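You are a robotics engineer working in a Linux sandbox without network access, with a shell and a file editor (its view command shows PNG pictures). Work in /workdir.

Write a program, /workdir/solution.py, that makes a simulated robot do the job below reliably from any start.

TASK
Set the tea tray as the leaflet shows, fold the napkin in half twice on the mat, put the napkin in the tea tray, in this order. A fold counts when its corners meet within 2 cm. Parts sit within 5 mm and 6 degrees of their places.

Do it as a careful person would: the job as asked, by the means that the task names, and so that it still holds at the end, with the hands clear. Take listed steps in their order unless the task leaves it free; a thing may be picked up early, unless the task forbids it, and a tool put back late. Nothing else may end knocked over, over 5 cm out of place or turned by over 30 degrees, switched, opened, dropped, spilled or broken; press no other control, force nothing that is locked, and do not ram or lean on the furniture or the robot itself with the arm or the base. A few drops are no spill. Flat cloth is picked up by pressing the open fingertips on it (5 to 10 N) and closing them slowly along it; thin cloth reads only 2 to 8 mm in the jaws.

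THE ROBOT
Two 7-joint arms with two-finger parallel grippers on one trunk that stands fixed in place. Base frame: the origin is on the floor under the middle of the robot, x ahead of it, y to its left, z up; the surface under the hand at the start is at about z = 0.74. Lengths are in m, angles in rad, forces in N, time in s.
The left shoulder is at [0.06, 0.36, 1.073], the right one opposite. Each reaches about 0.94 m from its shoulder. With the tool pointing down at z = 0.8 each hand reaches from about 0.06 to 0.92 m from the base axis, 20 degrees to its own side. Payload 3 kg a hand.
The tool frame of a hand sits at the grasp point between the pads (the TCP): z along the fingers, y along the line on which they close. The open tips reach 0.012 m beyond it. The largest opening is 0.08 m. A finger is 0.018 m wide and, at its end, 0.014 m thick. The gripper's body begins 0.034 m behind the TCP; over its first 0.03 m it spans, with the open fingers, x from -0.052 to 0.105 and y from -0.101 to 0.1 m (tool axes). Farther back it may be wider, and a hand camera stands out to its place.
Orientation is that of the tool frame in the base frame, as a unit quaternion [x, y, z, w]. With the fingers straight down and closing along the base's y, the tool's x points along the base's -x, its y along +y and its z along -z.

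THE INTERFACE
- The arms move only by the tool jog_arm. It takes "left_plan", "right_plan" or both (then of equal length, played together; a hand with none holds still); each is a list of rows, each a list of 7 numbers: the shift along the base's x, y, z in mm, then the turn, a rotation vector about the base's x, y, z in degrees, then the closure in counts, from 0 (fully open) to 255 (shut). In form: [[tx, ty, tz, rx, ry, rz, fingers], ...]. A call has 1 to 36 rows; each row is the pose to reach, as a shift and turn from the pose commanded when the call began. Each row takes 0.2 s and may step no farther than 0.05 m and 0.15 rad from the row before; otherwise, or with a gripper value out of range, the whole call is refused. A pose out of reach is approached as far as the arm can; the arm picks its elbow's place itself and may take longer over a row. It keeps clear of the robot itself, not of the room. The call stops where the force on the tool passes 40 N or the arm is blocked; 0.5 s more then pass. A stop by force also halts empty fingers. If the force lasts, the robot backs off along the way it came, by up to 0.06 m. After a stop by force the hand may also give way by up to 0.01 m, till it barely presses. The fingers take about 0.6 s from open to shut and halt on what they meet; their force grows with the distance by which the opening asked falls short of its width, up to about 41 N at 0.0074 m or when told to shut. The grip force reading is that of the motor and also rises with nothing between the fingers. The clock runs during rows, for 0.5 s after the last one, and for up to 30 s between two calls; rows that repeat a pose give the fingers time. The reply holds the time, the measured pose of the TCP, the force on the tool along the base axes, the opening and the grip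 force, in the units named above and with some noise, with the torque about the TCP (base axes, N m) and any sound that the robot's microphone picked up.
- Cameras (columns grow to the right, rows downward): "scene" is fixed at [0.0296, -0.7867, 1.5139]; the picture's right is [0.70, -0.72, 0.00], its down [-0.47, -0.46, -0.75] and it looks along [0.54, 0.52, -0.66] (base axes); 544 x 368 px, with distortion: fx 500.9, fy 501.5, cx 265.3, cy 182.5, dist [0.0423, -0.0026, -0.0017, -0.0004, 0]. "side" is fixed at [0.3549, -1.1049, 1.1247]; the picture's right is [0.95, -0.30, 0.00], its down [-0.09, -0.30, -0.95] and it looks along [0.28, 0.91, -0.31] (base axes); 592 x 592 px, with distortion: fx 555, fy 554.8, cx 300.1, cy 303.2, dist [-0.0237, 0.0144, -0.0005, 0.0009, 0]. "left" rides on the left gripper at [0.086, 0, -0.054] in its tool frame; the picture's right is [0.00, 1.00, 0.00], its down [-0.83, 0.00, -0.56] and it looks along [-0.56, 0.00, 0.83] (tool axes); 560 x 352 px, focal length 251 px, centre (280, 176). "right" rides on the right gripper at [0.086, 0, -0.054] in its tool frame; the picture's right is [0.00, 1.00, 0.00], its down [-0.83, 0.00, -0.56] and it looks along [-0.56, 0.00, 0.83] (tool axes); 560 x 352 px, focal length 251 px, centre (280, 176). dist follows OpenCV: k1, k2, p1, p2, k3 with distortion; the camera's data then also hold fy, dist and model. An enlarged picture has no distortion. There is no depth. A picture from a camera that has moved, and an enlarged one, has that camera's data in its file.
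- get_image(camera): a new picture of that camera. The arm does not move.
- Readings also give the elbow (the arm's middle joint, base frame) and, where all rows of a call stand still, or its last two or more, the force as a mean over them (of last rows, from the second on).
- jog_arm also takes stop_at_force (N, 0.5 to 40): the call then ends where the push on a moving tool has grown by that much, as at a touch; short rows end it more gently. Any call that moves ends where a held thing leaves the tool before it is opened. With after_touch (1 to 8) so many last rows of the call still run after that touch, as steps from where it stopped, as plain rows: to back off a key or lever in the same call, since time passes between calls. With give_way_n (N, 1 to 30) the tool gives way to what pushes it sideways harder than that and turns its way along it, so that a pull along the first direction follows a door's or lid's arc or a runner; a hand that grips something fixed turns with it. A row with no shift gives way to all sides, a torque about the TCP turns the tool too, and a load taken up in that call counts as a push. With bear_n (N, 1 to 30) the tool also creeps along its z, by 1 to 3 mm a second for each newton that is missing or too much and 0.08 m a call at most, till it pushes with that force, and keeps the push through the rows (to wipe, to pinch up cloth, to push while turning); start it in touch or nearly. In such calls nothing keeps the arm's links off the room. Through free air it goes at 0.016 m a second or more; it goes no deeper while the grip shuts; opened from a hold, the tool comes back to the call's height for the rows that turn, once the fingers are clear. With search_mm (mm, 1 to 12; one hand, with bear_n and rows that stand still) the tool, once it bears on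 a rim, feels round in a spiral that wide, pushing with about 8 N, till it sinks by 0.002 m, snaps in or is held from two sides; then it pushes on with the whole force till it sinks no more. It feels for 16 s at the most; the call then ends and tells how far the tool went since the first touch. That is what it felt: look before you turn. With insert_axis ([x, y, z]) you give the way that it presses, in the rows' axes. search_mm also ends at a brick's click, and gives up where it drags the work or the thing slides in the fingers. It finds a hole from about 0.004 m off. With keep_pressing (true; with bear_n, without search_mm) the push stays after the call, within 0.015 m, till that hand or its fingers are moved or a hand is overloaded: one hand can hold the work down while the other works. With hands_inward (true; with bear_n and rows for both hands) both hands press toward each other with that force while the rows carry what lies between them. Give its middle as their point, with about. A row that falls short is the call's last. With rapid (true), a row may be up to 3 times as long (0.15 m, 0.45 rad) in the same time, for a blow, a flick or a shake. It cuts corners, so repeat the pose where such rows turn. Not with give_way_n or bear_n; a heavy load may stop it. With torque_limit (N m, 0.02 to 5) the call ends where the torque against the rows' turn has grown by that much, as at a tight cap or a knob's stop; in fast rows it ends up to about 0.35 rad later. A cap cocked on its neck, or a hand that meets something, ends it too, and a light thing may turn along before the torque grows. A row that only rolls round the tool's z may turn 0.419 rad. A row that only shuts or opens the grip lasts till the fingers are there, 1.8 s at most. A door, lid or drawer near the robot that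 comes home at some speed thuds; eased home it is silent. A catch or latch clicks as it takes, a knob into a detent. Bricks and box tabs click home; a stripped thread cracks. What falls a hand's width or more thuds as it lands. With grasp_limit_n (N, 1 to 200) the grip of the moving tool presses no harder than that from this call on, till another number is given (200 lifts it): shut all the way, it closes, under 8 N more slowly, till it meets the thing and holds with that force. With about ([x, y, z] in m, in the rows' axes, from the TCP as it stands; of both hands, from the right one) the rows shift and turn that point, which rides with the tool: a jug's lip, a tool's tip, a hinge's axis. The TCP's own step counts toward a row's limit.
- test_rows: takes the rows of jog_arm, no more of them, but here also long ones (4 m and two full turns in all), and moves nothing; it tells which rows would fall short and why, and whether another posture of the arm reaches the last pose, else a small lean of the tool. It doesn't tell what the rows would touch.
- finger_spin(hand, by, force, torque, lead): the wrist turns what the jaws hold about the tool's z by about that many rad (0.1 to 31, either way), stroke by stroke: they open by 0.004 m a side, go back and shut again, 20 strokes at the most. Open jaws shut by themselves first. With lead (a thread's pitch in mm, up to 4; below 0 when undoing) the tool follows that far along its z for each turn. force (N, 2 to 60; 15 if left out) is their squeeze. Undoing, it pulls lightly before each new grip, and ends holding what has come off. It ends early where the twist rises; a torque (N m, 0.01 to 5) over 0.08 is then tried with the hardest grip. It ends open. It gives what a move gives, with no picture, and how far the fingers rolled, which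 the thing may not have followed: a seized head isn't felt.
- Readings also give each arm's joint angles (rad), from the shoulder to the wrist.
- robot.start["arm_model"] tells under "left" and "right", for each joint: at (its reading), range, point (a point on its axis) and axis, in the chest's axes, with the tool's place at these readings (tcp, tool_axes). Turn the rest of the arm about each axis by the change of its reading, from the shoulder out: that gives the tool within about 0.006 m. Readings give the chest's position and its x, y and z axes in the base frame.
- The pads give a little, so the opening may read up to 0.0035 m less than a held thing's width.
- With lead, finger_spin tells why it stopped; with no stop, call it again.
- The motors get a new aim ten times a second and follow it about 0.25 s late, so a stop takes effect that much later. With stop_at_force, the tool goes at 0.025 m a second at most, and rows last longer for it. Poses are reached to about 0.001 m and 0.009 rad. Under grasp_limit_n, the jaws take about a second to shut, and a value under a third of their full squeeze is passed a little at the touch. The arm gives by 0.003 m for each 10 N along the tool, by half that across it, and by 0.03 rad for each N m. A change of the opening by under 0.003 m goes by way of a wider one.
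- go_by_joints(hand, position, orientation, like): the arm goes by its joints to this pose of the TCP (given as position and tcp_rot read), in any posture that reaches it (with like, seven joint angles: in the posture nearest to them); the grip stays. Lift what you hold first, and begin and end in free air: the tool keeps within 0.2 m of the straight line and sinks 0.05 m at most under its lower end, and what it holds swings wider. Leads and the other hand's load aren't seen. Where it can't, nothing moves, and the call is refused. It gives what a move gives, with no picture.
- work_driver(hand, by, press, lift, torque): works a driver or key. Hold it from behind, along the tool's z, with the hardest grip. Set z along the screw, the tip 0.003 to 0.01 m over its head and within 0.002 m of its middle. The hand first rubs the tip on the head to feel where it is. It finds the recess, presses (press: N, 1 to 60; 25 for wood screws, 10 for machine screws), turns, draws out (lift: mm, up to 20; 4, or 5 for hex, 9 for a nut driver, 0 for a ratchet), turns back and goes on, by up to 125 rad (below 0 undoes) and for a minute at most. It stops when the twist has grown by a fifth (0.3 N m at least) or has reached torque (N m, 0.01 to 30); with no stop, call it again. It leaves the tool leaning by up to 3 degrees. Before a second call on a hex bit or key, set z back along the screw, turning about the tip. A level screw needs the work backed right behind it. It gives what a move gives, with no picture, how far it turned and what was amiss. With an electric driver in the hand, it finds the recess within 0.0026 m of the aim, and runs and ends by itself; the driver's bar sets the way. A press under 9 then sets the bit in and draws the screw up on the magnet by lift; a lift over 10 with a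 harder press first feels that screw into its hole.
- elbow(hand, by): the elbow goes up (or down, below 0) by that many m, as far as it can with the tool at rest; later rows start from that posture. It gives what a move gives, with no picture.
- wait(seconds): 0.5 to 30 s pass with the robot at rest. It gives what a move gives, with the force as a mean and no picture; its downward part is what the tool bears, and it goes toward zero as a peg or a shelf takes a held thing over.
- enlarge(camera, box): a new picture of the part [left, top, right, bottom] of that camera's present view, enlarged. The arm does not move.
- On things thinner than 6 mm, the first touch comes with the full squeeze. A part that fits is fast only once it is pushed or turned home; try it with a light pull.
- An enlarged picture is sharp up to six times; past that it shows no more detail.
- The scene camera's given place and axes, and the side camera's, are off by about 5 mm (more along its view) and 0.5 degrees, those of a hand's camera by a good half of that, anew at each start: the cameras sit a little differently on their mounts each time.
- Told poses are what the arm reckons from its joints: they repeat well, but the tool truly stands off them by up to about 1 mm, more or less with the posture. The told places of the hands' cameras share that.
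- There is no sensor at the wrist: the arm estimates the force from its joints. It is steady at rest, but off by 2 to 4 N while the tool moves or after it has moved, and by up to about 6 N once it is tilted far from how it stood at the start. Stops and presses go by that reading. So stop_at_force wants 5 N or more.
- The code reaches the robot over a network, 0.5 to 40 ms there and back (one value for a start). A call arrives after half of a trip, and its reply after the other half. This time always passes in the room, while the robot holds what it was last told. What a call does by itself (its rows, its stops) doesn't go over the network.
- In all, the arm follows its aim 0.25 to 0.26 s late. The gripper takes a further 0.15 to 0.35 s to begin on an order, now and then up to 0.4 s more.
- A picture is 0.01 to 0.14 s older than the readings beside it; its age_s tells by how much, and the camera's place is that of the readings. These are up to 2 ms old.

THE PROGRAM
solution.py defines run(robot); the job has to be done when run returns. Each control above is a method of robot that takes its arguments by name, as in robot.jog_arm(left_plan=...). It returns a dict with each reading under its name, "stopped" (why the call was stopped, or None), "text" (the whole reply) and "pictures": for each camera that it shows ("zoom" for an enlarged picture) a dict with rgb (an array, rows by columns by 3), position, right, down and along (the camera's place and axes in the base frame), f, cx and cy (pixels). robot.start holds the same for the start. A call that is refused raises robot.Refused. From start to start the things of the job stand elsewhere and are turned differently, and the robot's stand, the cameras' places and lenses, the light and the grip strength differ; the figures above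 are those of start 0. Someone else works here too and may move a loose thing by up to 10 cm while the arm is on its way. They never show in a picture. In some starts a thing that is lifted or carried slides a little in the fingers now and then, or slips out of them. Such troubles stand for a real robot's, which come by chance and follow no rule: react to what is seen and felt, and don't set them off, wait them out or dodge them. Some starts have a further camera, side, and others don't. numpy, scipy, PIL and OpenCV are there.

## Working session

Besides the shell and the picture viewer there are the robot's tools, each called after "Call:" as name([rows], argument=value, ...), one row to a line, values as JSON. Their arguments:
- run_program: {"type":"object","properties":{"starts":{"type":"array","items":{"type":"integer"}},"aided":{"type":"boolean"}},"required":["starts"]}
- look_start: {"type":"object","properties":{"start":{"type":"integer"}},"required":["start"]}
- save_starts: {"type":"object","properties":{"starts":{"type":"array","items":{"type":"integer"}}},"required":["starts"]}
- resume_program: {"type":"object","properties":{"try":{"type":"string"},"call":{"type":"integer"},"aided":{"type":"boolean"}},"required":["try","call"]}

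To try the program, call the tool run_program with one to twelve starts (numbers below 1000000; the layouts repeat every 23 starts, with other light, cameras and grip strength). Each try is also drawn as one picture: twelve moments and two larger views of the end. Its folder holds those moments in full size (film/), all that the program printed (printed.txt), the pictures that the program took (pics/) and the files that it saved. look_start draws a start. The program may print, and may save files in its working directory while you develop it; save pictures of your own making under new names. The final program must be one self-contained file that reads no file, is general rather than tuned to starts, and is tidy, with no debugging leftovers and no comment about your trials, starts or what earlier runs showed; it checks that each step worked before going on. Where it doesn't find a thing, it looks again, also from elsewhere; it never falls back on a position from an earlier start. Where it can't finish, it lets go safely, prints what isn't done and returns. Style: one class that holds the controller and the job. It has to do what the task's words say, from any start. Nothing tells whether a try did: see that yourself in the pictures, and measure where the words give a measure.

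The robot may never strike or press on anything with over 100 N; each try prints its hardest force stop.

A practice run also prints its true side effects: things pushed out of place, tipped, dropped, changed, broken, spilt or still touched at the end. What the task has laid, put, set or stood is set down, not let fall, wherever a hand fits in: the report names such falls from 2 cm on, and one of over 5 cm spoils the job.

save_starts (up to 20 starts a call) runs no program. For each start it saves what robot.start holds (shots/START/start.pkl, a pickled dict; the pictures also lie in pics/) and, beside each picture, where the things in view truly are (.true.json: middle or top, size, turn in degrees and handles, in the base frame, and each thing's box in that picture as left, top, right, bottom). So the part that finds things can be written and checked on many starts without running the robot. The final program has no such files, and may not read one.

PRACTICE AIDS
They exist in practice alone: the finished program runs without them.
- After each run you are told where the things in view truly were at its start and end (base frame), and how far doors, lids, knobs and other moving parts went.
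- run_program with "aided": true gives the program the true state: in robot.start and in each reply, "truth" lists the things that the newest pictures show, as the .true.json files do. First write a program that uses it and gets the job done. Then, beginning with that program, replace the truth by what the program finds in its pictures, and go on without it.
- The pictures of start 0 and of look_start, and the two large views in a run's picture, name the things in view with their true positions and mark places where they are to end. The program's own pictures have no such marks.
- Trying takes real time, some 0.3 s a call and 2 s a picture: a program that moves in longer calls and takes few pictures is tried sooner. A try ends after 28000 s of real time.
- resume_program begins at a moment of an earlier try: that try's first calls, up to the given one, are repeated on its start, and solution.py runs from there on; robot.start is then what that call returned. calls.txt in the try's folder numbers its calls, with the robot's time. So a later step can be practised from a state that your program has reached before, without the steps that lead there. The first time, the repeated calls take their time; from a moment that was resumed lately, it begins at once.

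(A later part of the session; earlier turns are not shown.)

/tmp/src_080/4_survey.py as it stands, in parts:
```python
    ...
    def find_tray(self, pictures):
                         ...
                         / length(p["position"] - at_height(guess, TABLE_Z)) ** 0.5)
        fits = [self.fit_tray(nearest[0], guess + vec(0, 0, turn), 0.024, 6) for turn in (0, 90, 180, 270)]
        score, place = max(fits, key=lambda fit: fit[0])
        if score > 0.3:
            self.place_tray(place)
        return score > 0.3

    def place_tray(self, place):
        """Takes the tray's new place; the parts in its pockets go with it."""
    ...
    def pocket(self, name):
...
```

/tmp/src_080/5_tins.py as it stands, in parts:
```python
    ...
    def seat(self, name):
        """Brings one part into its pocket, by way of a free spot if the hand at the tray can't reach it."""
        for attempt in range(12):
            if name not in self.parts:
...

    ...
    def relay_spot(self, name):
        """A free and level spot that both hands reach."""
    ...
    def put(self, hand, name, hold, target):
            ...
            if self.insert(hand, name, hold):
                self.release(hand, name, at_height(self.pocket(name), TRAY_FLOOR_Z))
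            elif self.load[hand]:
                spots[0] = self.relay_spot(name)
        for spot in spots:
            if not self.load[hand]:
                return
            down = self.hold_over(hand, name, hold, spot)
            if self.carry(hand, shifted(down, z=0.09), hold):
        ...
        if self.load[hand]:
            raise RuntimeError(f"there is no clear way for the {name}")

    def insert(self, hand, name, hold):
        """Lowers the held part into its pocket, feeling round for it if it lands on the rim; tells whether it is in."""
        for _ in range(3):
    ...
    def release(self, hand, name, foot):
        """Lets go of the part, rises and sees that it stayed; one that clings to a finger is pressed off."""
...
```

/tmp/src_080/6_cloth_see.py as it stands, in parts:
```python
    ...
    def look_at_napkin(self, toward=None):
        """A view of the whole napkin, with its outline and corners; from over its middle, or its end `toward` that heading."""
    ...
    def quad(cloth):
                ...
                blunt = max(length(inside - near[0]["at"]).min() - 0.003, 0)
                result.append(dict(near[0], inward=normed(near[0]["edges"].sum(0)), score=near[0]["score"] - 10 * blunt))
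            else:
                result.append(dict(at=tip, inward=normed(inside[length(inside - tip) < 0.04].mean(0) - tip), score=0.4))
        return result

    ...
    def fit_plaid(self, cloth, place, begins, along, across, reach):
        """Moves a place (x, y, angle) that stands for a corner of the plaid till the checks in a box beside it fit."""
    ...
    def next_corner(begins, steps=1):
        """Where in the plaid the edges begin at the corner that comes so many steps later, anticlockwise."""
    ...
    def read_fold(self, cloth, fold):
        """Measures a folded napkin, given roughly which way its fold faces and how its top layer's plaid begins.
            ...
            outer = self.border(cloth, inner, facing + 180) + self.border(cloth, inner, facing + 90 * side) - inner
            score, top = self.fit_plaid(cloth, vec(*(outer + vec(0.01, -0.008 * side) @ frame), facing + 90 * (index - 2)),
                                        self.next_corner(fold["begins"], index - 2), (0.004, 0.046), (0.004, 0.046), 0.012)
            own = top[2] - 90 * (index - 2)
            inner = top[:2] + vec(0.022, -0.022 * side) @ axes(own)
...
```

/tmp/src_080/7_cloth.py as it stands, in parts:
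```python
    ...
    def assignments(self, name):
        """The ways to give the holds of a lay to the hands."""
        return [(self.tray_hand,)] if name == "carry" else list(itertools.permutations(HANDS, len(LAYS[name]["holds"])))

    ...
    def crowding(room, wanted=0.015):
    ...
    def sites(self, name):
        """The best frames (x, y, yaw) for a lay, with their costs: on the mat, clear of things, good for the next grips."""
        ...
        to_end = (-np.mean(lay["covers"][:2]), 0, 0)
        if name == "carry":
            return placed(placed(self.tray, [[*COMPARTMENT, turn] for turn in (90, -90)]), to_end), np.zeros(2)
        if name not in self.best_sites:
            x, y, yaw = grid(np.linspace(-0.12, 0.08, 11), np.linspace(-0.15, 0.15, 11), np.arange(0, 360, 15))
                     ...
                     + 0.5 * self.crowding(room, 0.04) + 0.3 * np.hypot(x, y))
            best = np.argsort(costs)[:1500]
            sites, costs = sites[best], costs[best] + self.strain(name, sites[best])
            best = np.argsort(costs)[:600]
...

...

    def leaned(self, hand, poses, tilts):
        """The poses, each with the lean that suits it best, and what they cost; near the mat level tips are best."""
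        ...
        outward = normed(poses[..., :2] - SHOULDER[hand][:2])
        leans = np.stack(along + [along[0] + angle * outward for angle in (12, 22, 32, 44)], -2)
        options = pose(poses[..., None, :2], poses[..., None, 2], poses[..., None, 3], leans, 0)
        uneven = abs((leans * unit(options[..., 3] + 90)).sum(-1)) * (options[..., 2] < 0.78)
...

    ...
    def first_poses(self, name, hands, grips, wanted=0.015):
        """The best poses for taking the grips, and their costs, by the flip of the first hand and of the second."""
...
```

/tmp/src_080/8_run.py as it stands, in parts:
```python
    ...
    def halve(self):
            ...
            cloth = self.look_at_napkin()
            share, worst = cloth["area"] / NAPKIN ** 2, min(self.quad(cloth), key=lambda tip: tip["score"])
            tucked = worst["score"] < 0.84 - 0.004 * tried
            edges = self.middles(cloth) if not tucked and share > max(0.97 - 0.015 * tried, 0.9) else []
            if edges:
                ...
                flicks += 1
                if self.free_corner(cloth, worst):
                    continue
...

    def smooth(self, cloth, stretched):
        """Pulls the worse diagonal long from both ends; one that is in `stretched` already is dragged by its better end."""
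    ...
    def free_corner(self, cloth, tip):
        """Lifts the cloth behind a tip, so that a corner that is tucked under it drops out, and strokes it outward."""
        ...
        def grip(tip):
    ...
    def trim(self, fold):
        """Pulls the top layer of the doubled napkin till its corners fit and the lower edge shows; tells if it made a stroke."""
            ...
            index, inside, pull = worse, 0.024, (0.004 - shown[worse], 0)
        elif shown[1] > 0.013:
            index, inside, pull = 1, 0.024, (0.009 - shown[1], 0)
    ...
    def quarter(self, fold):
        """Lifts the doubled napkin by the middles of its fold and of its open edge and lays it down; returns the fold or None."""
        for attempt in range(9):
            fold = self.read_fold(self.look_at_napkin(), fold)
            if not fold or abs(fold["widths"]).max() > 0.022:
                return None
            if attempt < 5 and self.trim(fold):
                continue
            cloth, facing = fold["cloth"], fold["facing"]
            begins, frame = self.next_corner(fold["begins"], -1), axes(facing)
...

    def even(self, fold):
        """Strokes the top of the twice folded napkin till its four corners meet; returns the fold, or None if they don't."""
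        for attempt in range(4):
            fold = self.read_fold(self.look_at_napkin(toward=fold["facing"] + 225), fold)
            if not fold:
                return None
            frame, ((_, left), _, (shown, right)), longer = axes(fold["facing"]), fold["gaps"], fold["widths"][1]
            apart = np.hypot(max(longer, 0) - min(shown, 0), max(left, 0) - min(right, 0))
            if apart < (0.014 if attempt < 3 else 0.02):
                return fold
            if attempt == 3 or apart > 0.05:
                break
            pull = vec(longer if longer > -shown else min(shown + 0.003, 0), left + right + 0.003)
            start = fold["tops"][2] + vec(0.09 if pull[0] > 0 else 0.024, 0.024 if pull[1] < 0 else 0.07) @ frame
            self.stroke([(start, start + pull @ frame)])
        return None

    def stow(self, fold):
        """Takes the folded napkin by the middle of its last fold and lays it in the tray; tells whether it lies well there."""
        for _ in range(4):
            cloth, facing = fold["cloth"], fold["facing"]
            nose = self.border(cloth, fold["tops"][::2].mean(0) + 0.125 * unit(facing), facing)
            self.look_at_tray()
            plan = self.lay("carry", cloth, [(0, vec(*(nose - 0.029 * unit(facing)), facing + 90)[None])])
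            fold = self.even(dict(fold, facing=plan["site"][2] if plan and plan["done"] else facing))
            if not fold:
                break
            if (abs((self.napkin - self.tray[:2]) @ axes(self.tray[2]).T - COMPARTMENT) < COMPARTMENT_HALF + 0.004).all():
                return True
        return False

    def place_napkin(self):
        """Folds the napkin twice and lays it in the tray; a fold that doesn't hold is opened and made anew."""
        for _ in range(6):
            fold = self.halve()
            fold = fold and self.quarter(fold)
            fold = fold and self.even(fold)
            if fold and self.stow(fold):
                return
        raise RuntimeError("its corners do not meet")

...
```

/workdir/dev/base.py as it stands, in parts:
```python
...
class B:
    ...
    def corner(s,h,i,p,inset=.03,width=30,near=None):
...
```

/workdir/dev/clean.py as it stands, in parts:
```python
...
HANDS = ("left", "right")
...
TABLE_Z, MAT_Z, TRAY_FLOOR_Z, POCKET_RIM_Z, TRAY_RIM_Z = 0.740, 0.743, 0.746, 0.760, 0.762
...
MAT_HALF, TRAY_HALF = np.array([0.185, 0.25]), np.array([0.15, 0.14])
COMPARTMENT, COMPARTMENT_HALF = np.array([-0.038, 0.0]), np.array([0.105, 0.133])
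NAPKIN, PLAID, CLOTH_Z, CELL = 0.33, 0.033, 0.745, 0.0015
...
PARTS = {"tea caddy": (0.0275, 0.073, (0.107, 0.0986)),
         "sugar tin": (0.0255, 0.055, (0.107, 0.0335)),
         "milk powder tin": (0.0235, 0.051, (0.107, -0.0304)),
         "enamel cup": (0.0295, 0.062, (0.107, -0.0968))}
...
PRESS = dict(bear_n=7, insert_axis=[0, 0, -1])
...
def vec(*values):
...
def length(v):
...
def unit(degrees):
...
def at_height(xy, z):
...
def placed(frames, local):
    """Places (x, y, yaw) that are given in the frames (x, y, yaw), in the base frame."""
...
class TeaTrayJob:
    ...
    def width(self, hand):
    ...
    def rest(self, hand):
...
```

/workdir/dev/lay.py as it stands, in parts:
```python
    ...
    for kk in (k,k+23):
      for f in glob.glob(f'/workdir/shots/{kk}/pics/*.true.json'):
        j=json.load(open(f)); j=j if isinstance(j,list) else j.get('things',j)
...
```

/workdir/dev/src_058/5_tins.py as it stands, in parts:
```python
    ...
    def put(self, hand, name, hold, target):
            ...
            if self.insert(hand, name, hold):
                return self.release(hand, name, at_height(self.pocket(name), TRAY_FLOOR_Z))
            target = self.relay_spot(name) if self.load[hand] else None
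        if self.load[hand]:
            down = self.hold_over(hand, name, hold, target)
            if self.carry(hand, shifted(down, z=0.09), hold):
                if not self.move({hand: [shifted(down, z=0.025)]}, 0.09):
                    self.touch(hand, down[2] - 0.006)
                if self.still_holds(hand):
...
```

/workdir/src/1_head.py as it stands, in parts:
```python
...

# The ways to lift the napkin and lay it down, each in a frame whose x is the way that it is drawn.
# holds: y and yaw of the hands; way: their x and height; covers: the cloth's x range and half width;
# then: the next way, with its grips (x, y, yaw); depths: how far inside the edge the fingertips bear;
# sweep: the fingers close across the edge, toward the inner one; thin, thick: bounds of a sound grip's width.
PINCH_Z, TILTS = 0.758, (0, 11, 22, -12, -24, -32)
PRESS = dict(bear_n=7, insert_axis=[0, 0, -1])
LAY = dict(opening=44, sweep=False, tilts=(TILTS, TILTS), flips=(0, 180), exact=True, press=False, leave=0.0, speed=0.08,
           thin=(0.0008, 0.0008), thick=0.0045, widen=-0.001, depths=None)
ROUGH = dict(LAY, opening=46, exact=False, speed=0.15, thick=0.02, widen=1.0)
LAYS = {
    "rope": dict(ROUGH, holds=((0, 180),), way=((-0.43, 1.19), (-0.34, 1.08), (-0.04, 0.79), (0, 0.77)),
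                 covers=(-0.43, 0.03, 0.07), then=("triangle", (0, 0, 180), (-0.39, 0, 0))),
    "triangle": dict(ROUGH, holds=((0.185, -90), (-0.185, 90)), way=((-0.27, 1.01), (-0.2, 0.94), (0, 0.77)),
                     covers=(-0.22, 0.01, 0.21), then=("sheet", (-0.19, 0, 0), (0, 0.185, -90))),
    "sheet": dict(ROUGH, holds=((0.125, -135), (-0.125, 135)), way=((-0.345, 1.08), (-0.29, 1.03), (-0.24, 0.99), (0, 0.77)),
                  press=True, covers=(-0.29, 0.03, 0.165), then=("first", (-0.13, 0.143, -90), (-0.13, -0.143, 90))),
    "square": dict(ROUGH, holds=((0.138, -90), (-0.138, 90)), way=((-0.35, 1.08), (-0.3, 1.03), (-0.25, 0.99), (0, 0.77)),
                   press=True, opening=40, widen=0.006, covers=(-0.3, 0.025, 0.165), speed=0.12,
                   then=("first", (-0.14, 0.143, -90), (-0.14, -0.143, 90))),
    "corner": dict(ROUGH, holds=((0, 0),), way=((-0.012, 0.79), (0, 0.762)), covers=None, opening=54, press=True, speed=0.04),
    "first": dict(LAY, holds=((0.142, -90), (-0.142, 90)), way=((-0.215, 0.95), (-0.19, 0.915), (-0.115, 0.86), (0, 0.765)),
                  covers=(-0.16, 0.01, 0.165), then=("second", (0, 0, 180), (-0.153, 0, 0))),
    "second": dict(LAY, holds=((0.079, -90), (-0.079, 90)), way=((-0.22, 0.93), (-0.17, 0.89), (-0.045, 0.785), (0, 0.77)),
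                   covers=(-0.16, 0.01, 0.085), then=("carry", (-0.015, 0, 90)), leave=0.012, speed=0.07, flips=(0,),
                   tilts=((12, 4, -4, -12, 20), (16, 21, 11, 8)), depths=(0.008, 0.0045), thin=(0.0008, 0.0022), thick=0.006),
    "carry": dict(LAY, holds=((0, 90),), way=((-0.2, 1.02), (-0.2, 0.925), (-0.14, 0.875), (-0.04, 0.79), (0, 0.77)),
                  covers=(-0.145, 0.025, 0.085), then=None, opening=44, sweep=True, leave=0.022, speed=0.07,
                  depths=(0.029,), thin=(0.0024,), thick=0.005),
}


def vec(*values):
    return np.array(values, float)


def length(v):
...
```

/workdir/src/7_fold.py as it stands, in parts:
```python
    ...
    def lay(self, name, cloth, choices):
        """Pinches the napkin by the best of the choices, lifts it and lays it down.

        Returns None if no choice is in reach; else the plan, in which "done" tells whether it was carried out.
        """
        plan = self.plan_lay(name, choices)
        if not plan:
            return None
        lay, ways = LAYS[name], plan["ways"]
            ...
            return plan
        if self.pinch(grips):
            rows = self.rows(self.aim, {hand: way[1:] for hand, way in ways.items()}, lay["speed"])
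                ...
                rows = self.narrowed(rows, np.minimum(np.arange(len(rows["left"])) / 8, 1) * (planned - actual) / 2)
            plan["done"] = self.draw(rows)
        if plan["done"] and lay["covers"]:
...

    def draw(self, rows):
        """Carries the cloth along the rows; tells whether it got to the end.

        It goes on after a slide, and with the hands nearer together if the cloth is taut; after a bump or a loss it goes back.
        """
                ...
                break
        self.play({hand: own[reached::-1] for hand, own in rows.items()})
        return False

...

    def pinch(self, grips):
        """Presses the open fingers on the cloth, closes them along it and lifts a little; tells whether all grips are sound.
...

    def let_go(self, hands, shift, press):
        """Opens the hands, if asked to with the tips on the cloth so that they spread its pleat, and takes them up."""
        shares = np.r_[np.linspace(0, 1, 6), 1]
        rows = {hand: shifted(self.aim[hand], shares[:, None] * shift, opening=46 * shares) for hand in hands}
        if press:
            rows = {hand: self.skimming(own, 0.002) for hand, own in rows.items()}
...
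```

```bash
cd /workdir/dev; cat > t42.py <<'E'
import pickle,glob,numpy as np,time
from clean import *
def load(f):
    p,st,T=pickle.load(open(f,'rb')); s=TeaTrayJob.__new__(TeaTrayJob); s.__dict__.update(st); s.best_sites={}; p['rgb']=p['rgb'].astype(np.float32); p['colour']=p['colour'].astype(np.float32); return s,p,T
if __name__=='__main__':
  rows=[]; t0=time.time()
  for f in sorted(glob.glob('/workdir/runs/080_*/p0*insert.pkl')+glob.glob('/workdir/runs/080_*/p0*at_tray.pkl')):
    s,p,T=load(f); t=T['tea tray']; r=[]
    for reach,sw in((.006,2),(.03,3)):
        sc,pl=s.fit_tray(p,s.tray,reach,sw); r+=[sc,1000*length(pl[:2]-t['centre'][:2])]
    rows.append(r)
    if r[1]>3 or r[3]>3: print(f[18:],np.round(r,2))
  rows=np.array(rows); print(len(rows),np.percentile(rows,[0,10,50,100],axis=0).round(2),time.time()-t0)
  fs=sorted(glob.glob('/workdir/runs/080_start44/p0*search.pkl'))
  for k in range(0,len(fs),4):
    L=[load(f) for f in fs[k:k+4]]; s=L[-1][0]; b=s.tray.copy(); print(b.round(4),[np.round(s.fit_tray(l[1],vec(.687,.353,158),.006,2)[0],2) for l in L],s.find_tray([l[1] for l in L]),s.tray.round(4))
E
python3 t42.py
```

```text
start24/p034_tray_is_set_look_at_tray.pkl [0.86 3.2  0.86 3.12]
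start24/p057_stow_look_at_tray.pkl [0.88 3.2  0.88 3.2 ]
start24/p060_stow_look_at_tray.pkl [0.9  3.18 0.9  3.18]
start24/p063_stow_look_at_tray.pkl [0.9  3.32 0.9  2.97]
start24/p066_stow_look_at_tray.pkl [0.9  3.54 0.9  3.54]
start33/p027_put_insert.pkl [0.89 4.08 0.89 4.08]
start36/p014_put_insert.pkl [0.9  3.2  0.91 3.  ]
start36/p024_put_insert.pkl [0.86 4.   0.86 3.6 ]
start36/p029_put_insert.pkl [0.89 4.74 0.89 4.44]
start36/p031_tray_is_set_look_at_tray.pkl [0.86 3.49 0.86 5.71]
start42/p023_put_insert.pkl [0.73 3.57 0.73 3.57]
start42/p028_put_insert.pkl [0.72 4.47 0.72 4.34]
start42/p030_tray_is_set_look_at_tray.pkl [0.8  3.   0.8  2.72]
start44/p035_put_insert.pkl [ 0.66 24.22  0.66 24.14]
start44/p038_put_insert.pkl [ 0.67 23.99  0.67 23.16]
start44/p041_put_insert.pkl [ 0.65 25.22  0.66 25.14]
start44/p044_put_insert.pkl [ 0.65 23.75  0.66 23.43]
72 [[ 0.65  0.22  0.66  0.22]
 [ 0.73  0.72  0.73  0.73]
 [ 0.87  1.89  0.87  1.84]
 [ 0.97 25.22  0.97 25.14]] 21.363253116607666
[  0.6888   0.3545 157.8   ] [np.float64(0.8), np.float64(0.53), np.float64(0.81), np.float64(0.97)] True [  0.669   0.35  157.8  ]
[  0.669   0.35  157.8  ] [np.float64(0.8), np.float64(0.73), np.float64(0.71), np.float64(0.38)] True [  0.6687   0.3487 157.8   ]
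[  0.6637   0.3484 158.075 ] [np.float64(0.73), np.float64(0.7), np.float64(0.7), np.float64(0.42)] True [  0.6692   0.3493 157.925 ]
[  0.6692   0.3493 157.925 ] [np.float64(0.78), np.float64(0.0), np.float64(0.73), np.float64(0.0)] True [  0.6893   0.354  157.375 ]
```

```bash
cd /workdir/dev; cat > t43.py <<'E'
from t42 import *
from pv import mont
ims=[]
for n in('038','028'):
    s,p,T=load(glob.glob(f'/workdir/runs/080_start44/p{n}*.pkl')[0]); t=T['tea tray']; im=cv2.resize(p['rgb'][...,::-1].astype(np.uint8),None,fx=1.5,fy=1.5); k=1.5
    print(p['rgb'].shape,s.fit_tray(p,vec(*t['centre'][:2],t['yaw']),.001,.5),s.mount)
    for pl,col in((vec(*t['centre'][:2],t['yaw']),(0,255,0)),(vec(.664,.3485,157.8),(255,0,0))):
        P=np.r_[s.outline(pl,TRAY_HALF,20)[0],*[placed(pl,(*k_[2],0))[:2]+k_[0]*unit(np.arange(0,360,15)) for k_ in PARTS.values()]]
        for q in s.pixels(p,at_height(P,.761)): cv2.circle(im,(int(q[0]*k),int(q[1]*k)),1,col,-1)
    ims.append(im)
mont(ims,2,'a.png',1,list('ab'))
E
python3 t43.py
```

```text
(352, 560, 3) (np.float64(0.6750159590211633), array([  0.6874,   0.3527, 157.025 ])) {'left': array([-0.0031,  0.0004, -0.0056,  0.0045,  0.007 , -0.0042]), 'right': array([-0.0038,  0.0043,  0.0031, -0.0002,  0.0024, -0.004 ])}
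(352, 560, 3) (np.float64(0.9677057735255508), array([  0.6877,   0.35  , 157.5   ])) {'left': array([-0.0031,  0.0004, -0.0056,  0.0045,  0.007 , -0.0042]), 'right': array([-0.0038,  0.0043,  0.0031, -0.0002,  0.0024, -0.004 ])}
```

View /workdir/dev/a.png

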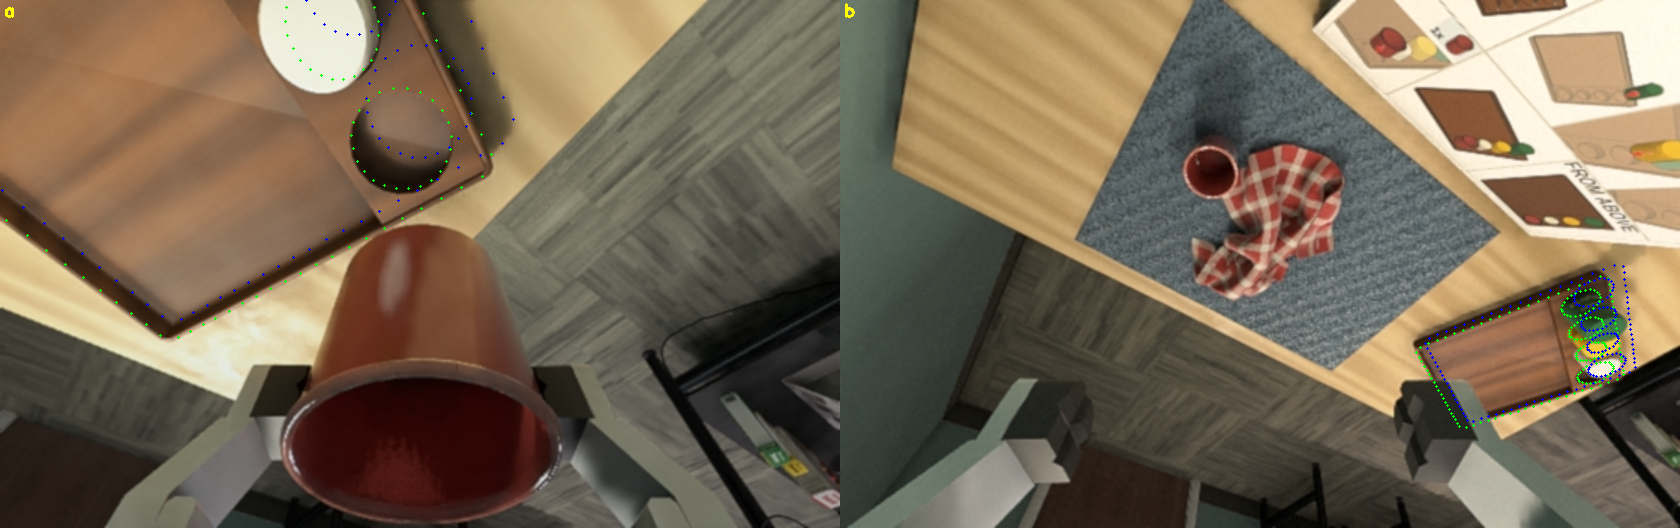

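```bash
cd /workdir/dev; cp -r ../src /tmp/src_096; cat > e1.py <<'E'
from ed import *
sub('4_survey.py','''        fits = [self.fit_tray(nearest[0], guess + vec(0, 0, turn), 0.024, 6) for turn in (0, 90, 180, 270)]
        score, place = max(fits, key=lambda fit: fit[0])
        if score > 0.3:
            self.place_tray(place)
        return score > 0.3
''','''        places = [max((self.fit_tray(picture, guess + vec(0, 0, turn), 0.024, 6) for turn in (0, 90, 180, 270)),
                      key=lambda fit: fit[0])[1] for picture in nearest[:2]] + [self.tray] * (self.tray is not None)
        fits = [[self.fit_tray(picture, place, 0.004, 1.5) for picture in nearest[:3]] for place in places]
        best = np.argmax([np.mean([score for score, _ in own]) + 0.03 * (place is self.tray) for own, place in zip(fits, places)])
        score, place = fits[best][0]
        if score > 0.3:
            self.place_tray(place)
        return score > 0.3
''')
sub('5_tins.py','for attempt in range(12):','for attempt in range(24):')
sub('5_tins.py','''                self.release(hand, name, at_height(self.pocket(name), TRAY_FLOOR_Z))
            elif self.load[hand]:
                spots[0] = self.relay_spot(name)
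        for spot in spots:
            if not self.load[hand]:
                return
''','''                return self.release(hand, name, at_height(self.pocket(name), TRAY_FLOOR_Z))
            if self.load[hand]:
                spots[0] = self.relay_spot(name)
        for spot in spots:
            if not self.load[hand]:
                break
''')
sub('5_tins.py','''            raise RuntimeError(f"there is no clear way for the {name}")
''','''            raise RuntimeError(f"there is no clear way for the {name}")
        if target[2] == TRAY_FLOOR_Z:
            self.parts.pop(name, None)
''')
# ---- lays
cut('1_head.py','# The ways to lift the napkin and lay it down','def vec(','''# The ways to lift the napkin and lay it down, each in a frame whose x is the way that it is drawn.
# holds: y and yaw of the hands; way: their x and height; covers: the cloth's x range and half width;
# then: the next way, with its grips (x, y, yaw); depths: how far inside the edge the fingertips bear;
# sweep: the fingers close across the edge, toward the inner one; layers: how many each hand has to take.
PINCH_Z, TILTS = 0.758, (0, 11, 22, -12, -24, -32)
LAY = dict(opening=44, sweep=False, tilts=(TILTS, TILTS), flips=(0, 180), exact=True, press=False, leave=0.0, speed=0.08,
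           force=7, layers=(1, 1), thick=0.0045, widen=-0.001, depths=None)
ROUGH = dict(LAY, opening=46, exact=False, speed=0.15, thick=0.02, widen=1.0)
LAYS = {
    "rope": dict(ROUGH, holds=((0, 180),), way=((-0.43, 1.19), (-0.34, 1.08), (-0.04, 0.79), (0, 0.77)),
                 covers=(-0.43, 0.03, 0.07), then=("triangle", (0, 0, 180), (-0.39, 0, 0))),
    "triangle": dict(ROUGH, holds=((0.185, -90), (-0.185, 90)), way=((-0.27, 1.01), (-0.2, 0.94), (0, 0.77)),
                     covers=(-0.22, 0.01, 0.21), then=("sheet", (-0.19, 0, 0), (0, 0.185, -90))),
    "sheet": dict(ROUGH, holds=((0.125, -135), (-0.125, 135)), way=((-0.345, 1.08), (-0.29, 1.03), (-0.24, 0.99), (0, 0.77)),
                  press=True, covers=(-0.29, 0.03, 0.165), then=("first", (-0.13, 0.143, -90), (-0.13, -0.143, 90))),
    "square": dict(ROUGH, holds=((0.138, -90), (-0.138, 90)), way=((-0.35, 1.08), (-0.3, 1.03), (-0.25, 0.99), (0, 0.77)),
                   press=True, opening=40, widen=0.006, covers=(-0.3, 0.025, 0.165), speed=0.12,
                   then=("first", (-0.14, 0.143, -90), (-0.14, -0.143, 90))),
    "corner": dict(ROUGH, holds=((0, 0),), way=((-0.012, 0.79), (0, 0.762)), covers=None, opening=54, press=True, speed=0.04),
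    "first": dict(LAY, holds=((0.142, -90), (-0.142, 90)), way=((-0.215, 0.95), (-0.19, 0.915), (-0.115, 0.86), (0, 0.765)),
                  widen=0.003, covers=(-0.16, 0.01, 0.165), then=("second", (0, 0, 180), (-0.153, 0, 0))),
    "second": dict(LAY, holds=((0.079, -90), (-0.079, 90)), way=((-0.22, 0.93), (-0.17, 0.89), (-0.045, 0.785), (0, 0.77)),
                   covers=(-0.16, 0.01, 0.085), then=("drag", (-0.024, 0.056, 135)), leave=0.012, speed=0.07, flips=(0,),
                   tilts=((12, 4, -4, -12, 20), (16, 21, 11, 8)), depths=(0.008, 0.0045), layers=(1, 2), thick=0.006),
    "drag": dict(LAY, holds=((0, 90),), covers=(-0.15, 0, 0.06), opening=50, sweep=True, force=11, leave=0.046, speed=0.07, thick=0.008),
}
LEAST_WIDTH = {1: 0.0008, 2: 0.0024}
# The twice folded napkin is drawn by its closed corner: how far in it is held, the distance from there to the
# point about which it swings, and its outline about the grip.
DRAG_DEPTH, DRAG_PIVOT = 0.038, 0.125
DRAG_OUTLINE = np.array([[x, side * y, 0] for side in (-1, 1)
                         for x, y in ((0.033, 0), (-0.02, 0.058), (-0.079, 0.112), (-0.137, 0.058), (-0.195, 0))])


''')
sub('7_cloth.py','''if name == "carry" else list(''','''if name == "drag" else list(''')
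sub('7_cloth.py','''        if name == "carry":
            return placed(placed(self.tray, [[*COMPARTMENT, turn] for turn in (90, -90)]), to_end), np.zeros(2)
''','')
sub('7_cloth.py','''            best = np.argsort(costs)[:1500]
''','''            if name == "second":
                costs += 0.4 * (1 - (unit(sites[:, 2] + 45) * normed(self.tray[:2] - sites[:, :2])).sum(1))
            best = np.argsort(costs)[:1500]
''')
open('/workdir/src/7_cloth.py','a').write('''
    def trails(self, grip, ends, area, half):
        """The curves (x, y, heading) on which the folded napkin is best drawn from the grip to one of the ends, and their costs.

        It has to swing clear of things, is not to be pushed, and is to come to lie within `half` of the frame `area`.
        """
        end, leave, arrive, out, back = grid(range(len(ends)), (-80, -40, 0, 40, 80), (-60, -30, 0, 30, 60), (0.15, 0.35, 0.6), (0.2, 0.4, 0.6, 0.85))
        ends, span = ends[end], length(ends[end, :2] - grip[:2])
        controls = np.stack(np.broadcast_arrays(grip[:2], grip[:2] + (out * span)[:, None] * unit(grip[2] + leave),
                                                ends[:, :2] - (back * span)[:, None] * unit(ends[:, 2] + arrive), ends[:, :2]), 1)
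        share, power = np.linspace(0, 1, 25)[:, None], np.arange(4)
        trails = at_height(vec(1, 3, 3, 1) * share ** power * (1 - share) ** power[::-1] @ controls, grip[2])
        for before, now in zip(trails.transpose(1, 0, 2), trails.transpose(1, 0, 2)[1:]):
            now[:, 2] = wrap(heading(now[:, :2] - before[:, :2] + DRAG_PIVOT * unit(before[:, 2])), before[:, 2])
        steps = np.diff(trails[..., :2], axis=1)
        pushed = np.maximum(0.2 * length(steps) - (steps * unit(trails[:, 1:, 2])).sum(-1), 0).sum(1)
        cloth = placed(trails[:, ::2, None], DRAG_OUTLINE)[..., :2]
        brushed = np.maximum(0.015 - self.room(at_height(cloth, 0.775), ["tray"]), 0)
        off_table = np.maximum(np.maximum(self.table[0] - cloth, cloth - self.table[1]).max(-1), 0)
        overhang = np.maximum((abs((cloth[:, -1] - area[:2]) @ axes(area[2]).T) - half).max(-1) + vec(0, 0, 0, 0, 0.018)[[*range(5)] * 2], 0)
        far = np.maximum(length(trails[..., :2] - SHOULDER[self.tray_hand][:2]).max(1) - 0.8, 0)
        costs = (length(steps).sum(1) + 25 * pushed + 4 * (brushed + 0.5 * off_table).sum((1, 2)) + 30 * overhang.max(1) + 15 * far
                 + 0.002 * abs(np.diff(trails[..., 2])).sum(1))
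        best = np.argsort(costs)[:160]
        return trails[best], costs[best]

    def plan_drag(self, grip, ends, area, half):
        """The best of the trails that the arm can follow, as the plan of a lay; or None."""
        hand, (trails, costs) = self.tray_hand, self.trails(grip, ends, area, half)
        starts, start_costs = self.first_poses("drag", [hand], grip[None] + vec(0, 0, 90))
        to_go = np.cumsum(length(np.diff(trails[:, ::-1, :2], axis=1, prepend=trails[:, -1:, :2])), 1)[:, ::-1]
        heights = np.minimum(np.interp(self.room(at_height(trails, 0.79), ["tray"]), (0.03, 0.07), (0.865, 0.815)),
                             np.interp(to_go, (0, 0.05, 0.1, 0.16), (0.775, 0.8, 0.82, 0.87)))
        wanted = starts[hand][:, 0, 3, None, None] + trails[..., 2] - grip[2]
        middle = heading(trails[..., :2] - SHOULDER[hand][:2]) - 45 * SIDE[hand]
        yaws = np.clip(wanted, middle - 146, middle + 146)
        ways, way_costs = self.leaned(hand, pose(trails, heights, yaws)[:, :, 2::2], (0,), unit(trails[:, 2::2, 2]))
        totals = start_costs[:, :1] + costs + way_costs.max(-1) + 2 * way_costs.mean(-1) + 0.0006 * abs(wanted - yaws).max(-1) ** 2
        plans = []
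        for flip, index in np.transpose(np.unravel_index(np.argsort(totals, None)[:6], totals.shape)):
            start = starts[hand][flip, 0]
            way = {hand: np.array([start, shifted(start, z=0.03, opening=0), *ways[flip, index]])}
            rows = self.rows({hand: start}, way, 0.1, 30)
            idle = {OTHER[hand]: self.aside(OTHER[hand], rows[hand])}
            cost = totals[flip, index] + self.crowding(self.slack({**rows, **idle}).min(), 0.0)
            plans.append(dict(cost=cost, site=trails[index, -1], grips=grip[None] + vec(0, 0, 90), ways=way, idle=idle, done=False))
        return min((plan for plan in plans if plan["cost"] < 14), key=lambda plan: plan["cost"], default=None)
''')
sub('7_cloth.py','''    def leaned(self, hand, poses, tilts):''','''    def leaned(self, hand, poses, tilts, ahead=None):''')
sub('7_cloth.py','''        leans = np.stack(along + [along[0] + angle * outward for angle in (12, 22, 32, 44)], -2)
''','''        leans = along + [along[0] + angle * outward for angle in (12, 22, 32, 44)]
        leans = np.stack(leans + ([] if ahead is None else [along[0] + angle * ahead for angle in (-12, 12, 22)]), -2)
''')
E
python3 e1.py; grep -n "PRESS\|\"thin\"\|carry" ../src/7_fold.py ../src/8_run.py
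```

```text
../src/7_fold.py:46:        return dict(down=down, sweep=sweep, bare=bare, thin=lay["thin"][hold], thick=lay["thick"])
../src/7_fold.py:107:            if pressing and not self.play(pressing, grasp_limit_n=200, **PRESS):
../src/7_fold.py:115:            grips = {hand: grip for hand, grip in grips.items() if not grip["thin"] < self.width(hand) < grip["thick"]}
../src/8_run.py:200:            plan = self.lay("carry", cloth, [(0, vec(*(nose - 0.029 * unit(facing)), facing + 90)[None])])
```

```bash
cd /workdir/dev; cat > e2.py <<'E'
from ed import *
sub('7_fold.py','''        """Pinches the napkin by the best of the choices, lifts it and lays it down.

        Returns None if no choice is in reach; else the plan, in which "done" tells whether it was carried out.
        """
        plan = self.plan_lay(name, choices)
        if not plan:
''','''        return self.carry_out(name, cloth, self.plan_lay(name, choices))

    def carry_out(self, name, cloth, plan):
        """Pinches the napkin as planned, lifts it and lays it down.

        Returns None if that is out of reach; else the plan, in which "done" tells whether it was carried out.
        """
        if not plan:
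''')
sub('7_fold.py','if self.pinch(grips):','if self.pinch(grips, lay["force"]):')
sub('7_fold.py','plan["done"] = self.draw(rows)','plan["done"] = self.draw(rows, name != "drag")')
sub('7_fold.py','thin=lay["thin"][hold], thick','layers=lay["layers"][hold], thick')
sub('7_fold.py','''    def draw(self, rows):''','''    def draw(self, rows, back):''')
sub('7_fold.py','''after a bump or a loss it goes back.''','''after a bump or a loss it may go back.''')
sub('7_fold.py','''        self.play({hand: own[reached::-1] for hand, own in rows.items()})
''','''        if back:
            self.play({hand: own[reached::-1] for hand, own in rows.items()})
''')
sub('7_fold.py','def pinch(self, grips):','def pinch(self, grips, force):')
sub('7_fold.py','grasp_limit_n=200, **PRESS)','grasp_limit_n=200, bear_n=force, insert_axis=[0, 0, -1])')
sub('7_fold.py','''            grips = {hand: grip for hand, grip in grips.items() if not grip["thin"] < self.width(hand) < grip["thick"]}
''','''            for hand, grip in grips.items():
                if LEAST_WIDTH[1] < self.width(hand) < LEAST_WIDTH[grip["layers"]]:
                    self.regrip(hand)
            grips = {hand: grip for hand, grip in grips.items() if not LEAST_WIDTH[grip["layers"]] < self.width(hand) < grip["thick"]}
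''')
sub('7_fold.py','''    def let_go(self, hands, shift, press):
        """Opens the hands, if asked to with the tips on the cloth so that they spread its pleat, and takes them up."""
        shares = np.r_[np.linspace(0, 1, 6), 1]
        rows = {hand: shifted(self.aim[hand], shares[:, None] * shift, opening=46 * shares) for hand in hands}
''','''    def regrip(self, hand):
        """Lets go of a pleat in the lower layer and takes it again farther in, where the upper layer lies over it."""
        inward = unit(self.aim[hand][3])
        self.move({hand: [shifted(self.aim[hand], z=-0.011)]}, 0.05)
        self.play({hand: shifted(self.aim[hand], opening=vec(14, 14))})
        up = shifted(self.aim[hand], z=0.022)
        over = pose(up[:2] + 0.009 * inward, up[2], up[3], 8 * inward, 30)
        self.move({hand: [up, over]}, 0.1)
        self.touch(hand, self.skimming(over, 0.003)[2], 5)
        self.play({hand: shifted(self.aim[hand], opening=vec(22, 14, 6, 0, 0))}, grasp_limit_n=200)
        self.move({hand: [shifted(self.aim[hand], z=0.011)]}, 0.03)

    def let_go(self, hands, shift, press):
        """Opens the hands, if asked to with the tips on the cloth so that they spread its pleat, and takes them up.

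        Over a long shift they open only a little, so that the rear finger lays the pinched end flat.
        """
        shares = np.r_[np.linspace(0, 1, 6), 1]
        openings = 46 * shares if length(shift) < 0.03 else np.minimum(80 * shares, 16)
        rows = {hand: shifted(self.aim[hand], shares[:, None] * shift, opening=openings) for hand in hands}
''')
# gate
sub('6_cloth_see.py','''                result.append(dict(near[0], inward=''','''                result.append(dict(near[0], tip=tip, inward=''')
sub('6_cloth_see.py','''result.append(dict(at=tip, inward=''','''result.append(dict(at=tip, tip=tip, inward=''')
sub('8_run.py','''            share, worst = cloth["area"] / NAPKIN ** 2, min(self.quad(cloth), key=lambda tip: tip["score"])
            tucked = worst["score"] < 0.84 - 0.004 * tried
''','''            share, tucked = cloth["area"] / NAPKIN ** 2, self.tucked(cloth, 0.84 - 0.004 * tried)
''')
sub('8_run.py','self.free_corner(cloth, worst)','self.free_corner(cloth, tucked)')
sub('8_run.py','''    def smooth(self, cloth, stretched):''','''    def tucked(self, cloth, clear):
        """The worst tip that doesn't look like a corner of the plaid or, ending a short side, not clearly so; or None."""
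        quad = self.quad(cloth)
        tips = np.array([corner["tip"] for corner in quad])
        sides = np.minimum(*(length(tips - np.roll(tips, step, 0)) for step in (1, -1)))
        return min((corner for corner, side in zip(quad, sides) if corner["score"] < (clear if side < NAPKIN - 0.007 else 0.66)),
                   key=lambda corner: corner["score"], default=None)

    def smooth(self, cloth, stretched):''')
sub('8_run.py','''        elif shown[1] > 0.013:''','''        elif fold["widths"].max() > 0.01:
            index, inside, pull = 2 * fold["widths"].argmax(), 0.1, (fold["widths"].max() + 0.003, 0)
        elif shown[1] > 0.013:''')
sub('8_run.py','''abs(fold["widths"]).max() > 0.022:
                return None
            if attempt < 5 and self.trim(fold):
                continue
''','''abs(fold["widths"]).max() > 0.045:
                return None
            if attempt < 6 and self.trim(fold):
                continue
            if abs(fold["widths"] + 0.003).max() > 0.018:
                return None
''')
sub('8_run.py','for attempt in range(9):','for attempt in range(10):')
sub('6_cloth_see.py','''            score, top = self.fit_plaid(cloth, vec(*(outer + vec(0.01, -0.008 * side) @ frame), facing + 90 * (index - 2)),
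                                        self.next_corner(fold["begins"], index - 2), (0.004, 0.046), (0.004, 0.046), 0.012)
''','''            fits = [self.fit_plaid(cloth, vec(*(outer + vec(along, -across * side) @ frame), facing + 90 * (index - 2)),
                                   self.next_corner(fold["begins"], index - 2), (0.004, 0.046), (0.004, 0.046), 0.012)
                    for along, across in ((0.01, 0.008), (0.03, 0.008), (0.01, 0.028))]
            score, top = max(fits, key=lambda fit: fit[0] + 0.15 * (fit is fits[0]))
''')
cut('8_run.py','    def even(self, fold):','    def place_napkin','''    def even(self, fold):
        """Works on the twice folded napkin till its four corners meet; returns the fold, or None if they don't.

        A drag by the closed corner lines the layers up behind it, and a stroke moves the top one.
        """
        for attempt in range(5):
            fold = self.read_fold(self.look_at_napkin(toward=fold["facing"] + 225), fold)
            if not fold:
                return None
            frame, ((_, left), _, (shown, right)), longer = axes(fold["facing"]), fold["gaps"], fold["widths"][1]
            apart = np.hypot(max(longer, 0) - min(shown, 0), max(left, 0) - min(right, 0))
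            if apart < (0.014 if attempt < 3 else 0.018) and fold["scores"][1] > 0.7:
                return fold
            if attempt == 4 or apart > 0.07:
                break
            if attempt % 3 == 0 and self.ground(self.napkin.mean(0)) == MAT_Z:
                turns = fold["facing"] + np.arange(-75, 166, 30)
                fold = self.drag(fold, at_height(self.napkin.mean(0) + 0.19 * unit(turns), turns), self.mat, self.mat_half)
                continue
            pull = vec(longer if longer > -shown else min(shown + 0.003, 0), left + right + 0.003)
            start = fold["tops"][2] + vec(0.09 if pull[0] > 0 else 0.024, 0.024 if pull[1] < 0 else 0.07) @ frame
            self.stroke([(start, start + pull @ frame)])
        return None

    def drag(self, fold, ends, area, half):
        """Draws the folded napkin by its closed corner to one of the ends, within that area; returns the fold as it then faces."""
        hand, inside, way = self.tray_hand, fold["cloth"]["inside"], fold["facing"] + 45
        depths = (inside @ unit(way)).max() - inside @ unit(way)
        grip = vec(*(inside[depths < 0.012].mean(0) - (DRAG_DEPTH - 0.008) * unit(way)), way)
        plan = self.carry_out("drag", fold["cloth"], self.plan_drag(grip, ends, area, half))
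        if not plan:
            return fold
        place = plan["site"] if plan["done"] else vec(*self.aim[hand][:2], way + self.aim[hand][3] - plan["ways"][hand][0][3])
        self.napkin = placed(place, DRAG_OUTLINE)[:, :2]
        return dict(fold, facing=place[2] - 45)

    def stow(self, fold):
        """Draws the folded napkin over the rim into the tray; tells whether it lies well there."""
        turns = np.outer((-1, 1), (35, 50, 65, 90, 115, 130, 145)).ravel()
        for _ in range(5):
            self.look_at_tray()
            middle = placed(self.tray, (*COMPARTMENT, 0))
            fold = self.even(self.drag(fold, placed(middle, at_height(0.088 * unit(turns), turns)), middle, COMPARTMENT_HALF))
            if not fold:
                break
            if (abs((self.napkin - middle[:2]) @ axes(middle[2]).T) < COMPARTMENT_HALF + 0.012).all():
                return True
        return False

''')
E
python3 e2.py; ./build.sh; cat > t44.py <<'E'
from t42 import *
from pv import mont
import json,sys
def job(k):
    T={}
    for kk in (k,k+23):
      for f in glob.glob(f'/workdir/shots/{kk}/pics/*.true.json'):
        j=json.load(open(f)); j=j if isinstance(j,list) else j.get('things',j)
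        for t in j: T.setdefault(t['name']+('T' if 'top' in t else ''),t)
    fs=[f for r in sorted(glob.glob('/workdir/runs/0[0-8]*')) if int(r.split('start')[1])%23==k for f in sorted(glob.glob(r+'/p0*.pkl'))[-1:]]
    st=pickle.load(open(fs[-1],'rb'))[1]; s=TeaTrayJob.__new__(TeaTrayJob); s.__dict__.update(st); s.best_sites={}; s.load={h:None for h in HANDS}
    s.parts={n:at_height(s.pocket(n),TRAY_FLOOR_Z) for n in PARTS}; s.aim={h:pose((0,0),0) for h in HANDS}; s.aim={h:s.rest(h) for h in HANDS}; return s
def canvas(s,k=300):
    im=np.full((int(1.35*k),int(.85*k),3),255,np.uint8); P=lambda p:(int((p[0]-.2)*k),int((.68-p[1])*k))
    poly=lambda pts,col,cl=True: cv2.polylines(im,[np.array([P(p) for p in pts])],cl,col,1)
    C=np.array([(1,1,0),(1,-1,0),(-1,-1,0),(-1,1,0)])
    poly(placed(s.mat,C*[*s.mat_half,0]),(200,100,0)); poly(placed(s.tray,C*[*TRAY_HALF,0]),(0,60,120)); poly([s.table[0],(s.table[0][0],s.table[1][1]),s.table[1],(s.table[1][0],s.table[0][1])],(170,170,170))
    poly(placed(s.leaflet[:3],[(0,s.leaflet[3],0),(0,-s.leaflet[3],0),(-.195,-s.leaflet[3],0),(-.195,s.leaflet[3],0)]),(0,0,0))
    for p in s.parts.values(): cv2.circle(im,P(p),int(.027*k),(0,160,0),-1)
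    return im,poly
if __name__=='__main__':
  ims=[]
  for k in range(23):
    try: s=job(k)
    except Exception as e: print(k,repr(e)); continue
    im,poly=canvas(s); t0=time.time()
    sites,costs=s.sites('second'); site=sites[0]; grip=placed(site,(-.022,.056,45))
    turns = np.outer((-1, 1), (35, 50, 65, 90, 115, 130, 145)).ravel(); middle = placed(s.tray, (*COMPARTMENT, 0)); t1=time.time()
    a=(grip,placed(middle, at_height(0.088 * unit(turns), turns)), middle, COMPARTMENT_HALF); pl=s.plan_drag(*a)
    O=DRAG_OUTLINE[[0,2,4,7]]; poly(placed(grip,O),(0,0,255))
    if pl:
        w=pl['ways'][s.tray_hand]; poly(w,(255,0,255),False); poly(placed(pl['site'],O),(0,0,255))
        print(k,'site',site.round(2),'cost %.2f cloth %.2f'%(pl['cost'],s.trails(*a)[1][0]),'yaw',w[[0,-1],3].round(),'lean',length(w[:,4:6]).max().round(),length(w[-1,4:6]).round(),'zmax',w[:,2].max().round(3),'t %.1f'%(time.time()-t1))
    else: print(k,'none',s.trails(*a)[1][0])
    ims.append(cv2.putText(im,str(k),(5,20),0,.7,(0,0,0),2))
  mont(ims,8,'a.png',1,['']*len(ims))
E
python3 t44.py
```

```text
1897 dev/clean.py
0 site [  0.55  -0.02 240.  ] cost 0.68 cloth 0.68 yaw [15.  2.] lean 0.0 0.0 zmax 0.824 t 0.9
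1 site [ 0.73 -0.04 30.12] cost 1.11 cloth 1.07 yaw [-15. -38.] lean 0.0 0.0 zmax 0.865 t 0.9
2 site [ 0.74 -0.06 30.09] cost 0.76 cloth 0.76 yaw [-195. -177.] lean 0.0 0.0 zmax 0.836 t 0.9
3 site [  0.46   0.05 254.82] cost 0.96 cloth 0.77 yaw [30. 11.] lean 12.0 0.0 zmax 0.824 t 0.8
4 site [ 0.74 -0.07 14.73] cost 0.66 cloth 0.57 yaw [-30. -37.] lean 0.0 0.0 zmax 0.815 t 0.8
5 site [ 0.69  0.12 75.15] cost 0.57 cloth 0.57 yaw [-150. -154.] lean 0.0 0.0 zmax 0.815 t 0.9
6 site [  0.48   0.02 254.85] cost 0.66 cloth 0.66 yaw [30. 13.] lean 0.0 0.0 zmax 0.831 t 0.9
7 site [ 0.74 -0.04 29.88] cost 0.65 cloth 0.57 yaw [-15.  35.] lean 0.0 0.0 zmax 0.815 t 0.9
8 site [ 0.74 -0.06 30.04] cost 0.81 cloth 0.79 yaw [-195. -178.] lean 0.0 0.0 zmax 0.865 t 0.8
9 site [  0.46   0.02 254.97] cost 0.60 cloth 0.57 yaw [210. 172.] lean 0.0 0.0 zmax 0.815 t 0.8
10 site [  0.59  -0.03 254.95] cost 0.66 cloth 0.61 yaw [ 30. -45.] lean 0.0 0.0 zmax 0.815 t 0.9
11 site [  0.46   0.02 255.27] cost 0.76 cloth 0.73 yaw [210. 146.] lean 0.0 0.0 zmax 0.815 t 0.9
12 site [  0.47   0.   255.09] cost 0.85 cloth 0.79 yaw [30. 20.] lean 0.0 0.0 zmax 0.83 t 0.9
13 site [ 0.77 -0.03 15.13] cost 0.71 cloth 0.68 yaw [-210. -184.] lean 12.0 0.0 zmax 0.819 t 0.9
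14 site [  0.59  -0.03 254.63] cost 0.68 cloth 0.62 yaw [ 30. -45.] lean 0.0 0.0 zmax 0.815 t 0.8
15 site [  0.55  -0.02 240.12] cost 0.68 cloth 0.68 yaw [15.  8.] lean 0.0 0.0 zmax 0.835 t 0.8
16 site [ 0.73 -0.04 29.83] cost 1.05 cloth 0.99 yaw [-195. -150.] lean 0.0 0.0 zmax 0.865 t 0.9
17 site [ 0.74 -0.05 30.07] cost 0.68 cloth 0.64 yaw [-15. -34.] lean 0.0 0.0 zmax 0.815 t 0.9
18 site [ 0.74 -0.04 30.1 ] cost 1.08 cloth 1.00 yaw [-15. -29.] lean 0.0 0.0 zmax 0.865 t 0.9
19 site [ 0.74 -0.1  30.02] cost 1.05 cloth 1.00 yaw [-15. -36.] lean 0.0 0.0 zmax 0.865 t 0.9
20 site [ 0.74 -0.1  29.95] cost 0.48 cloth 0.44 yaw [-15.  -1.] lean 0.0 0.0 zmax 0.815 t 0.8
21 site [ 0.74 -0.04 15.03] cost 0.48 cloth 0.48 yaw [-210. -177.] lean 0.0 0.0 zmax 0.815 t 0.8
22 IndexError('list index out of range')
```

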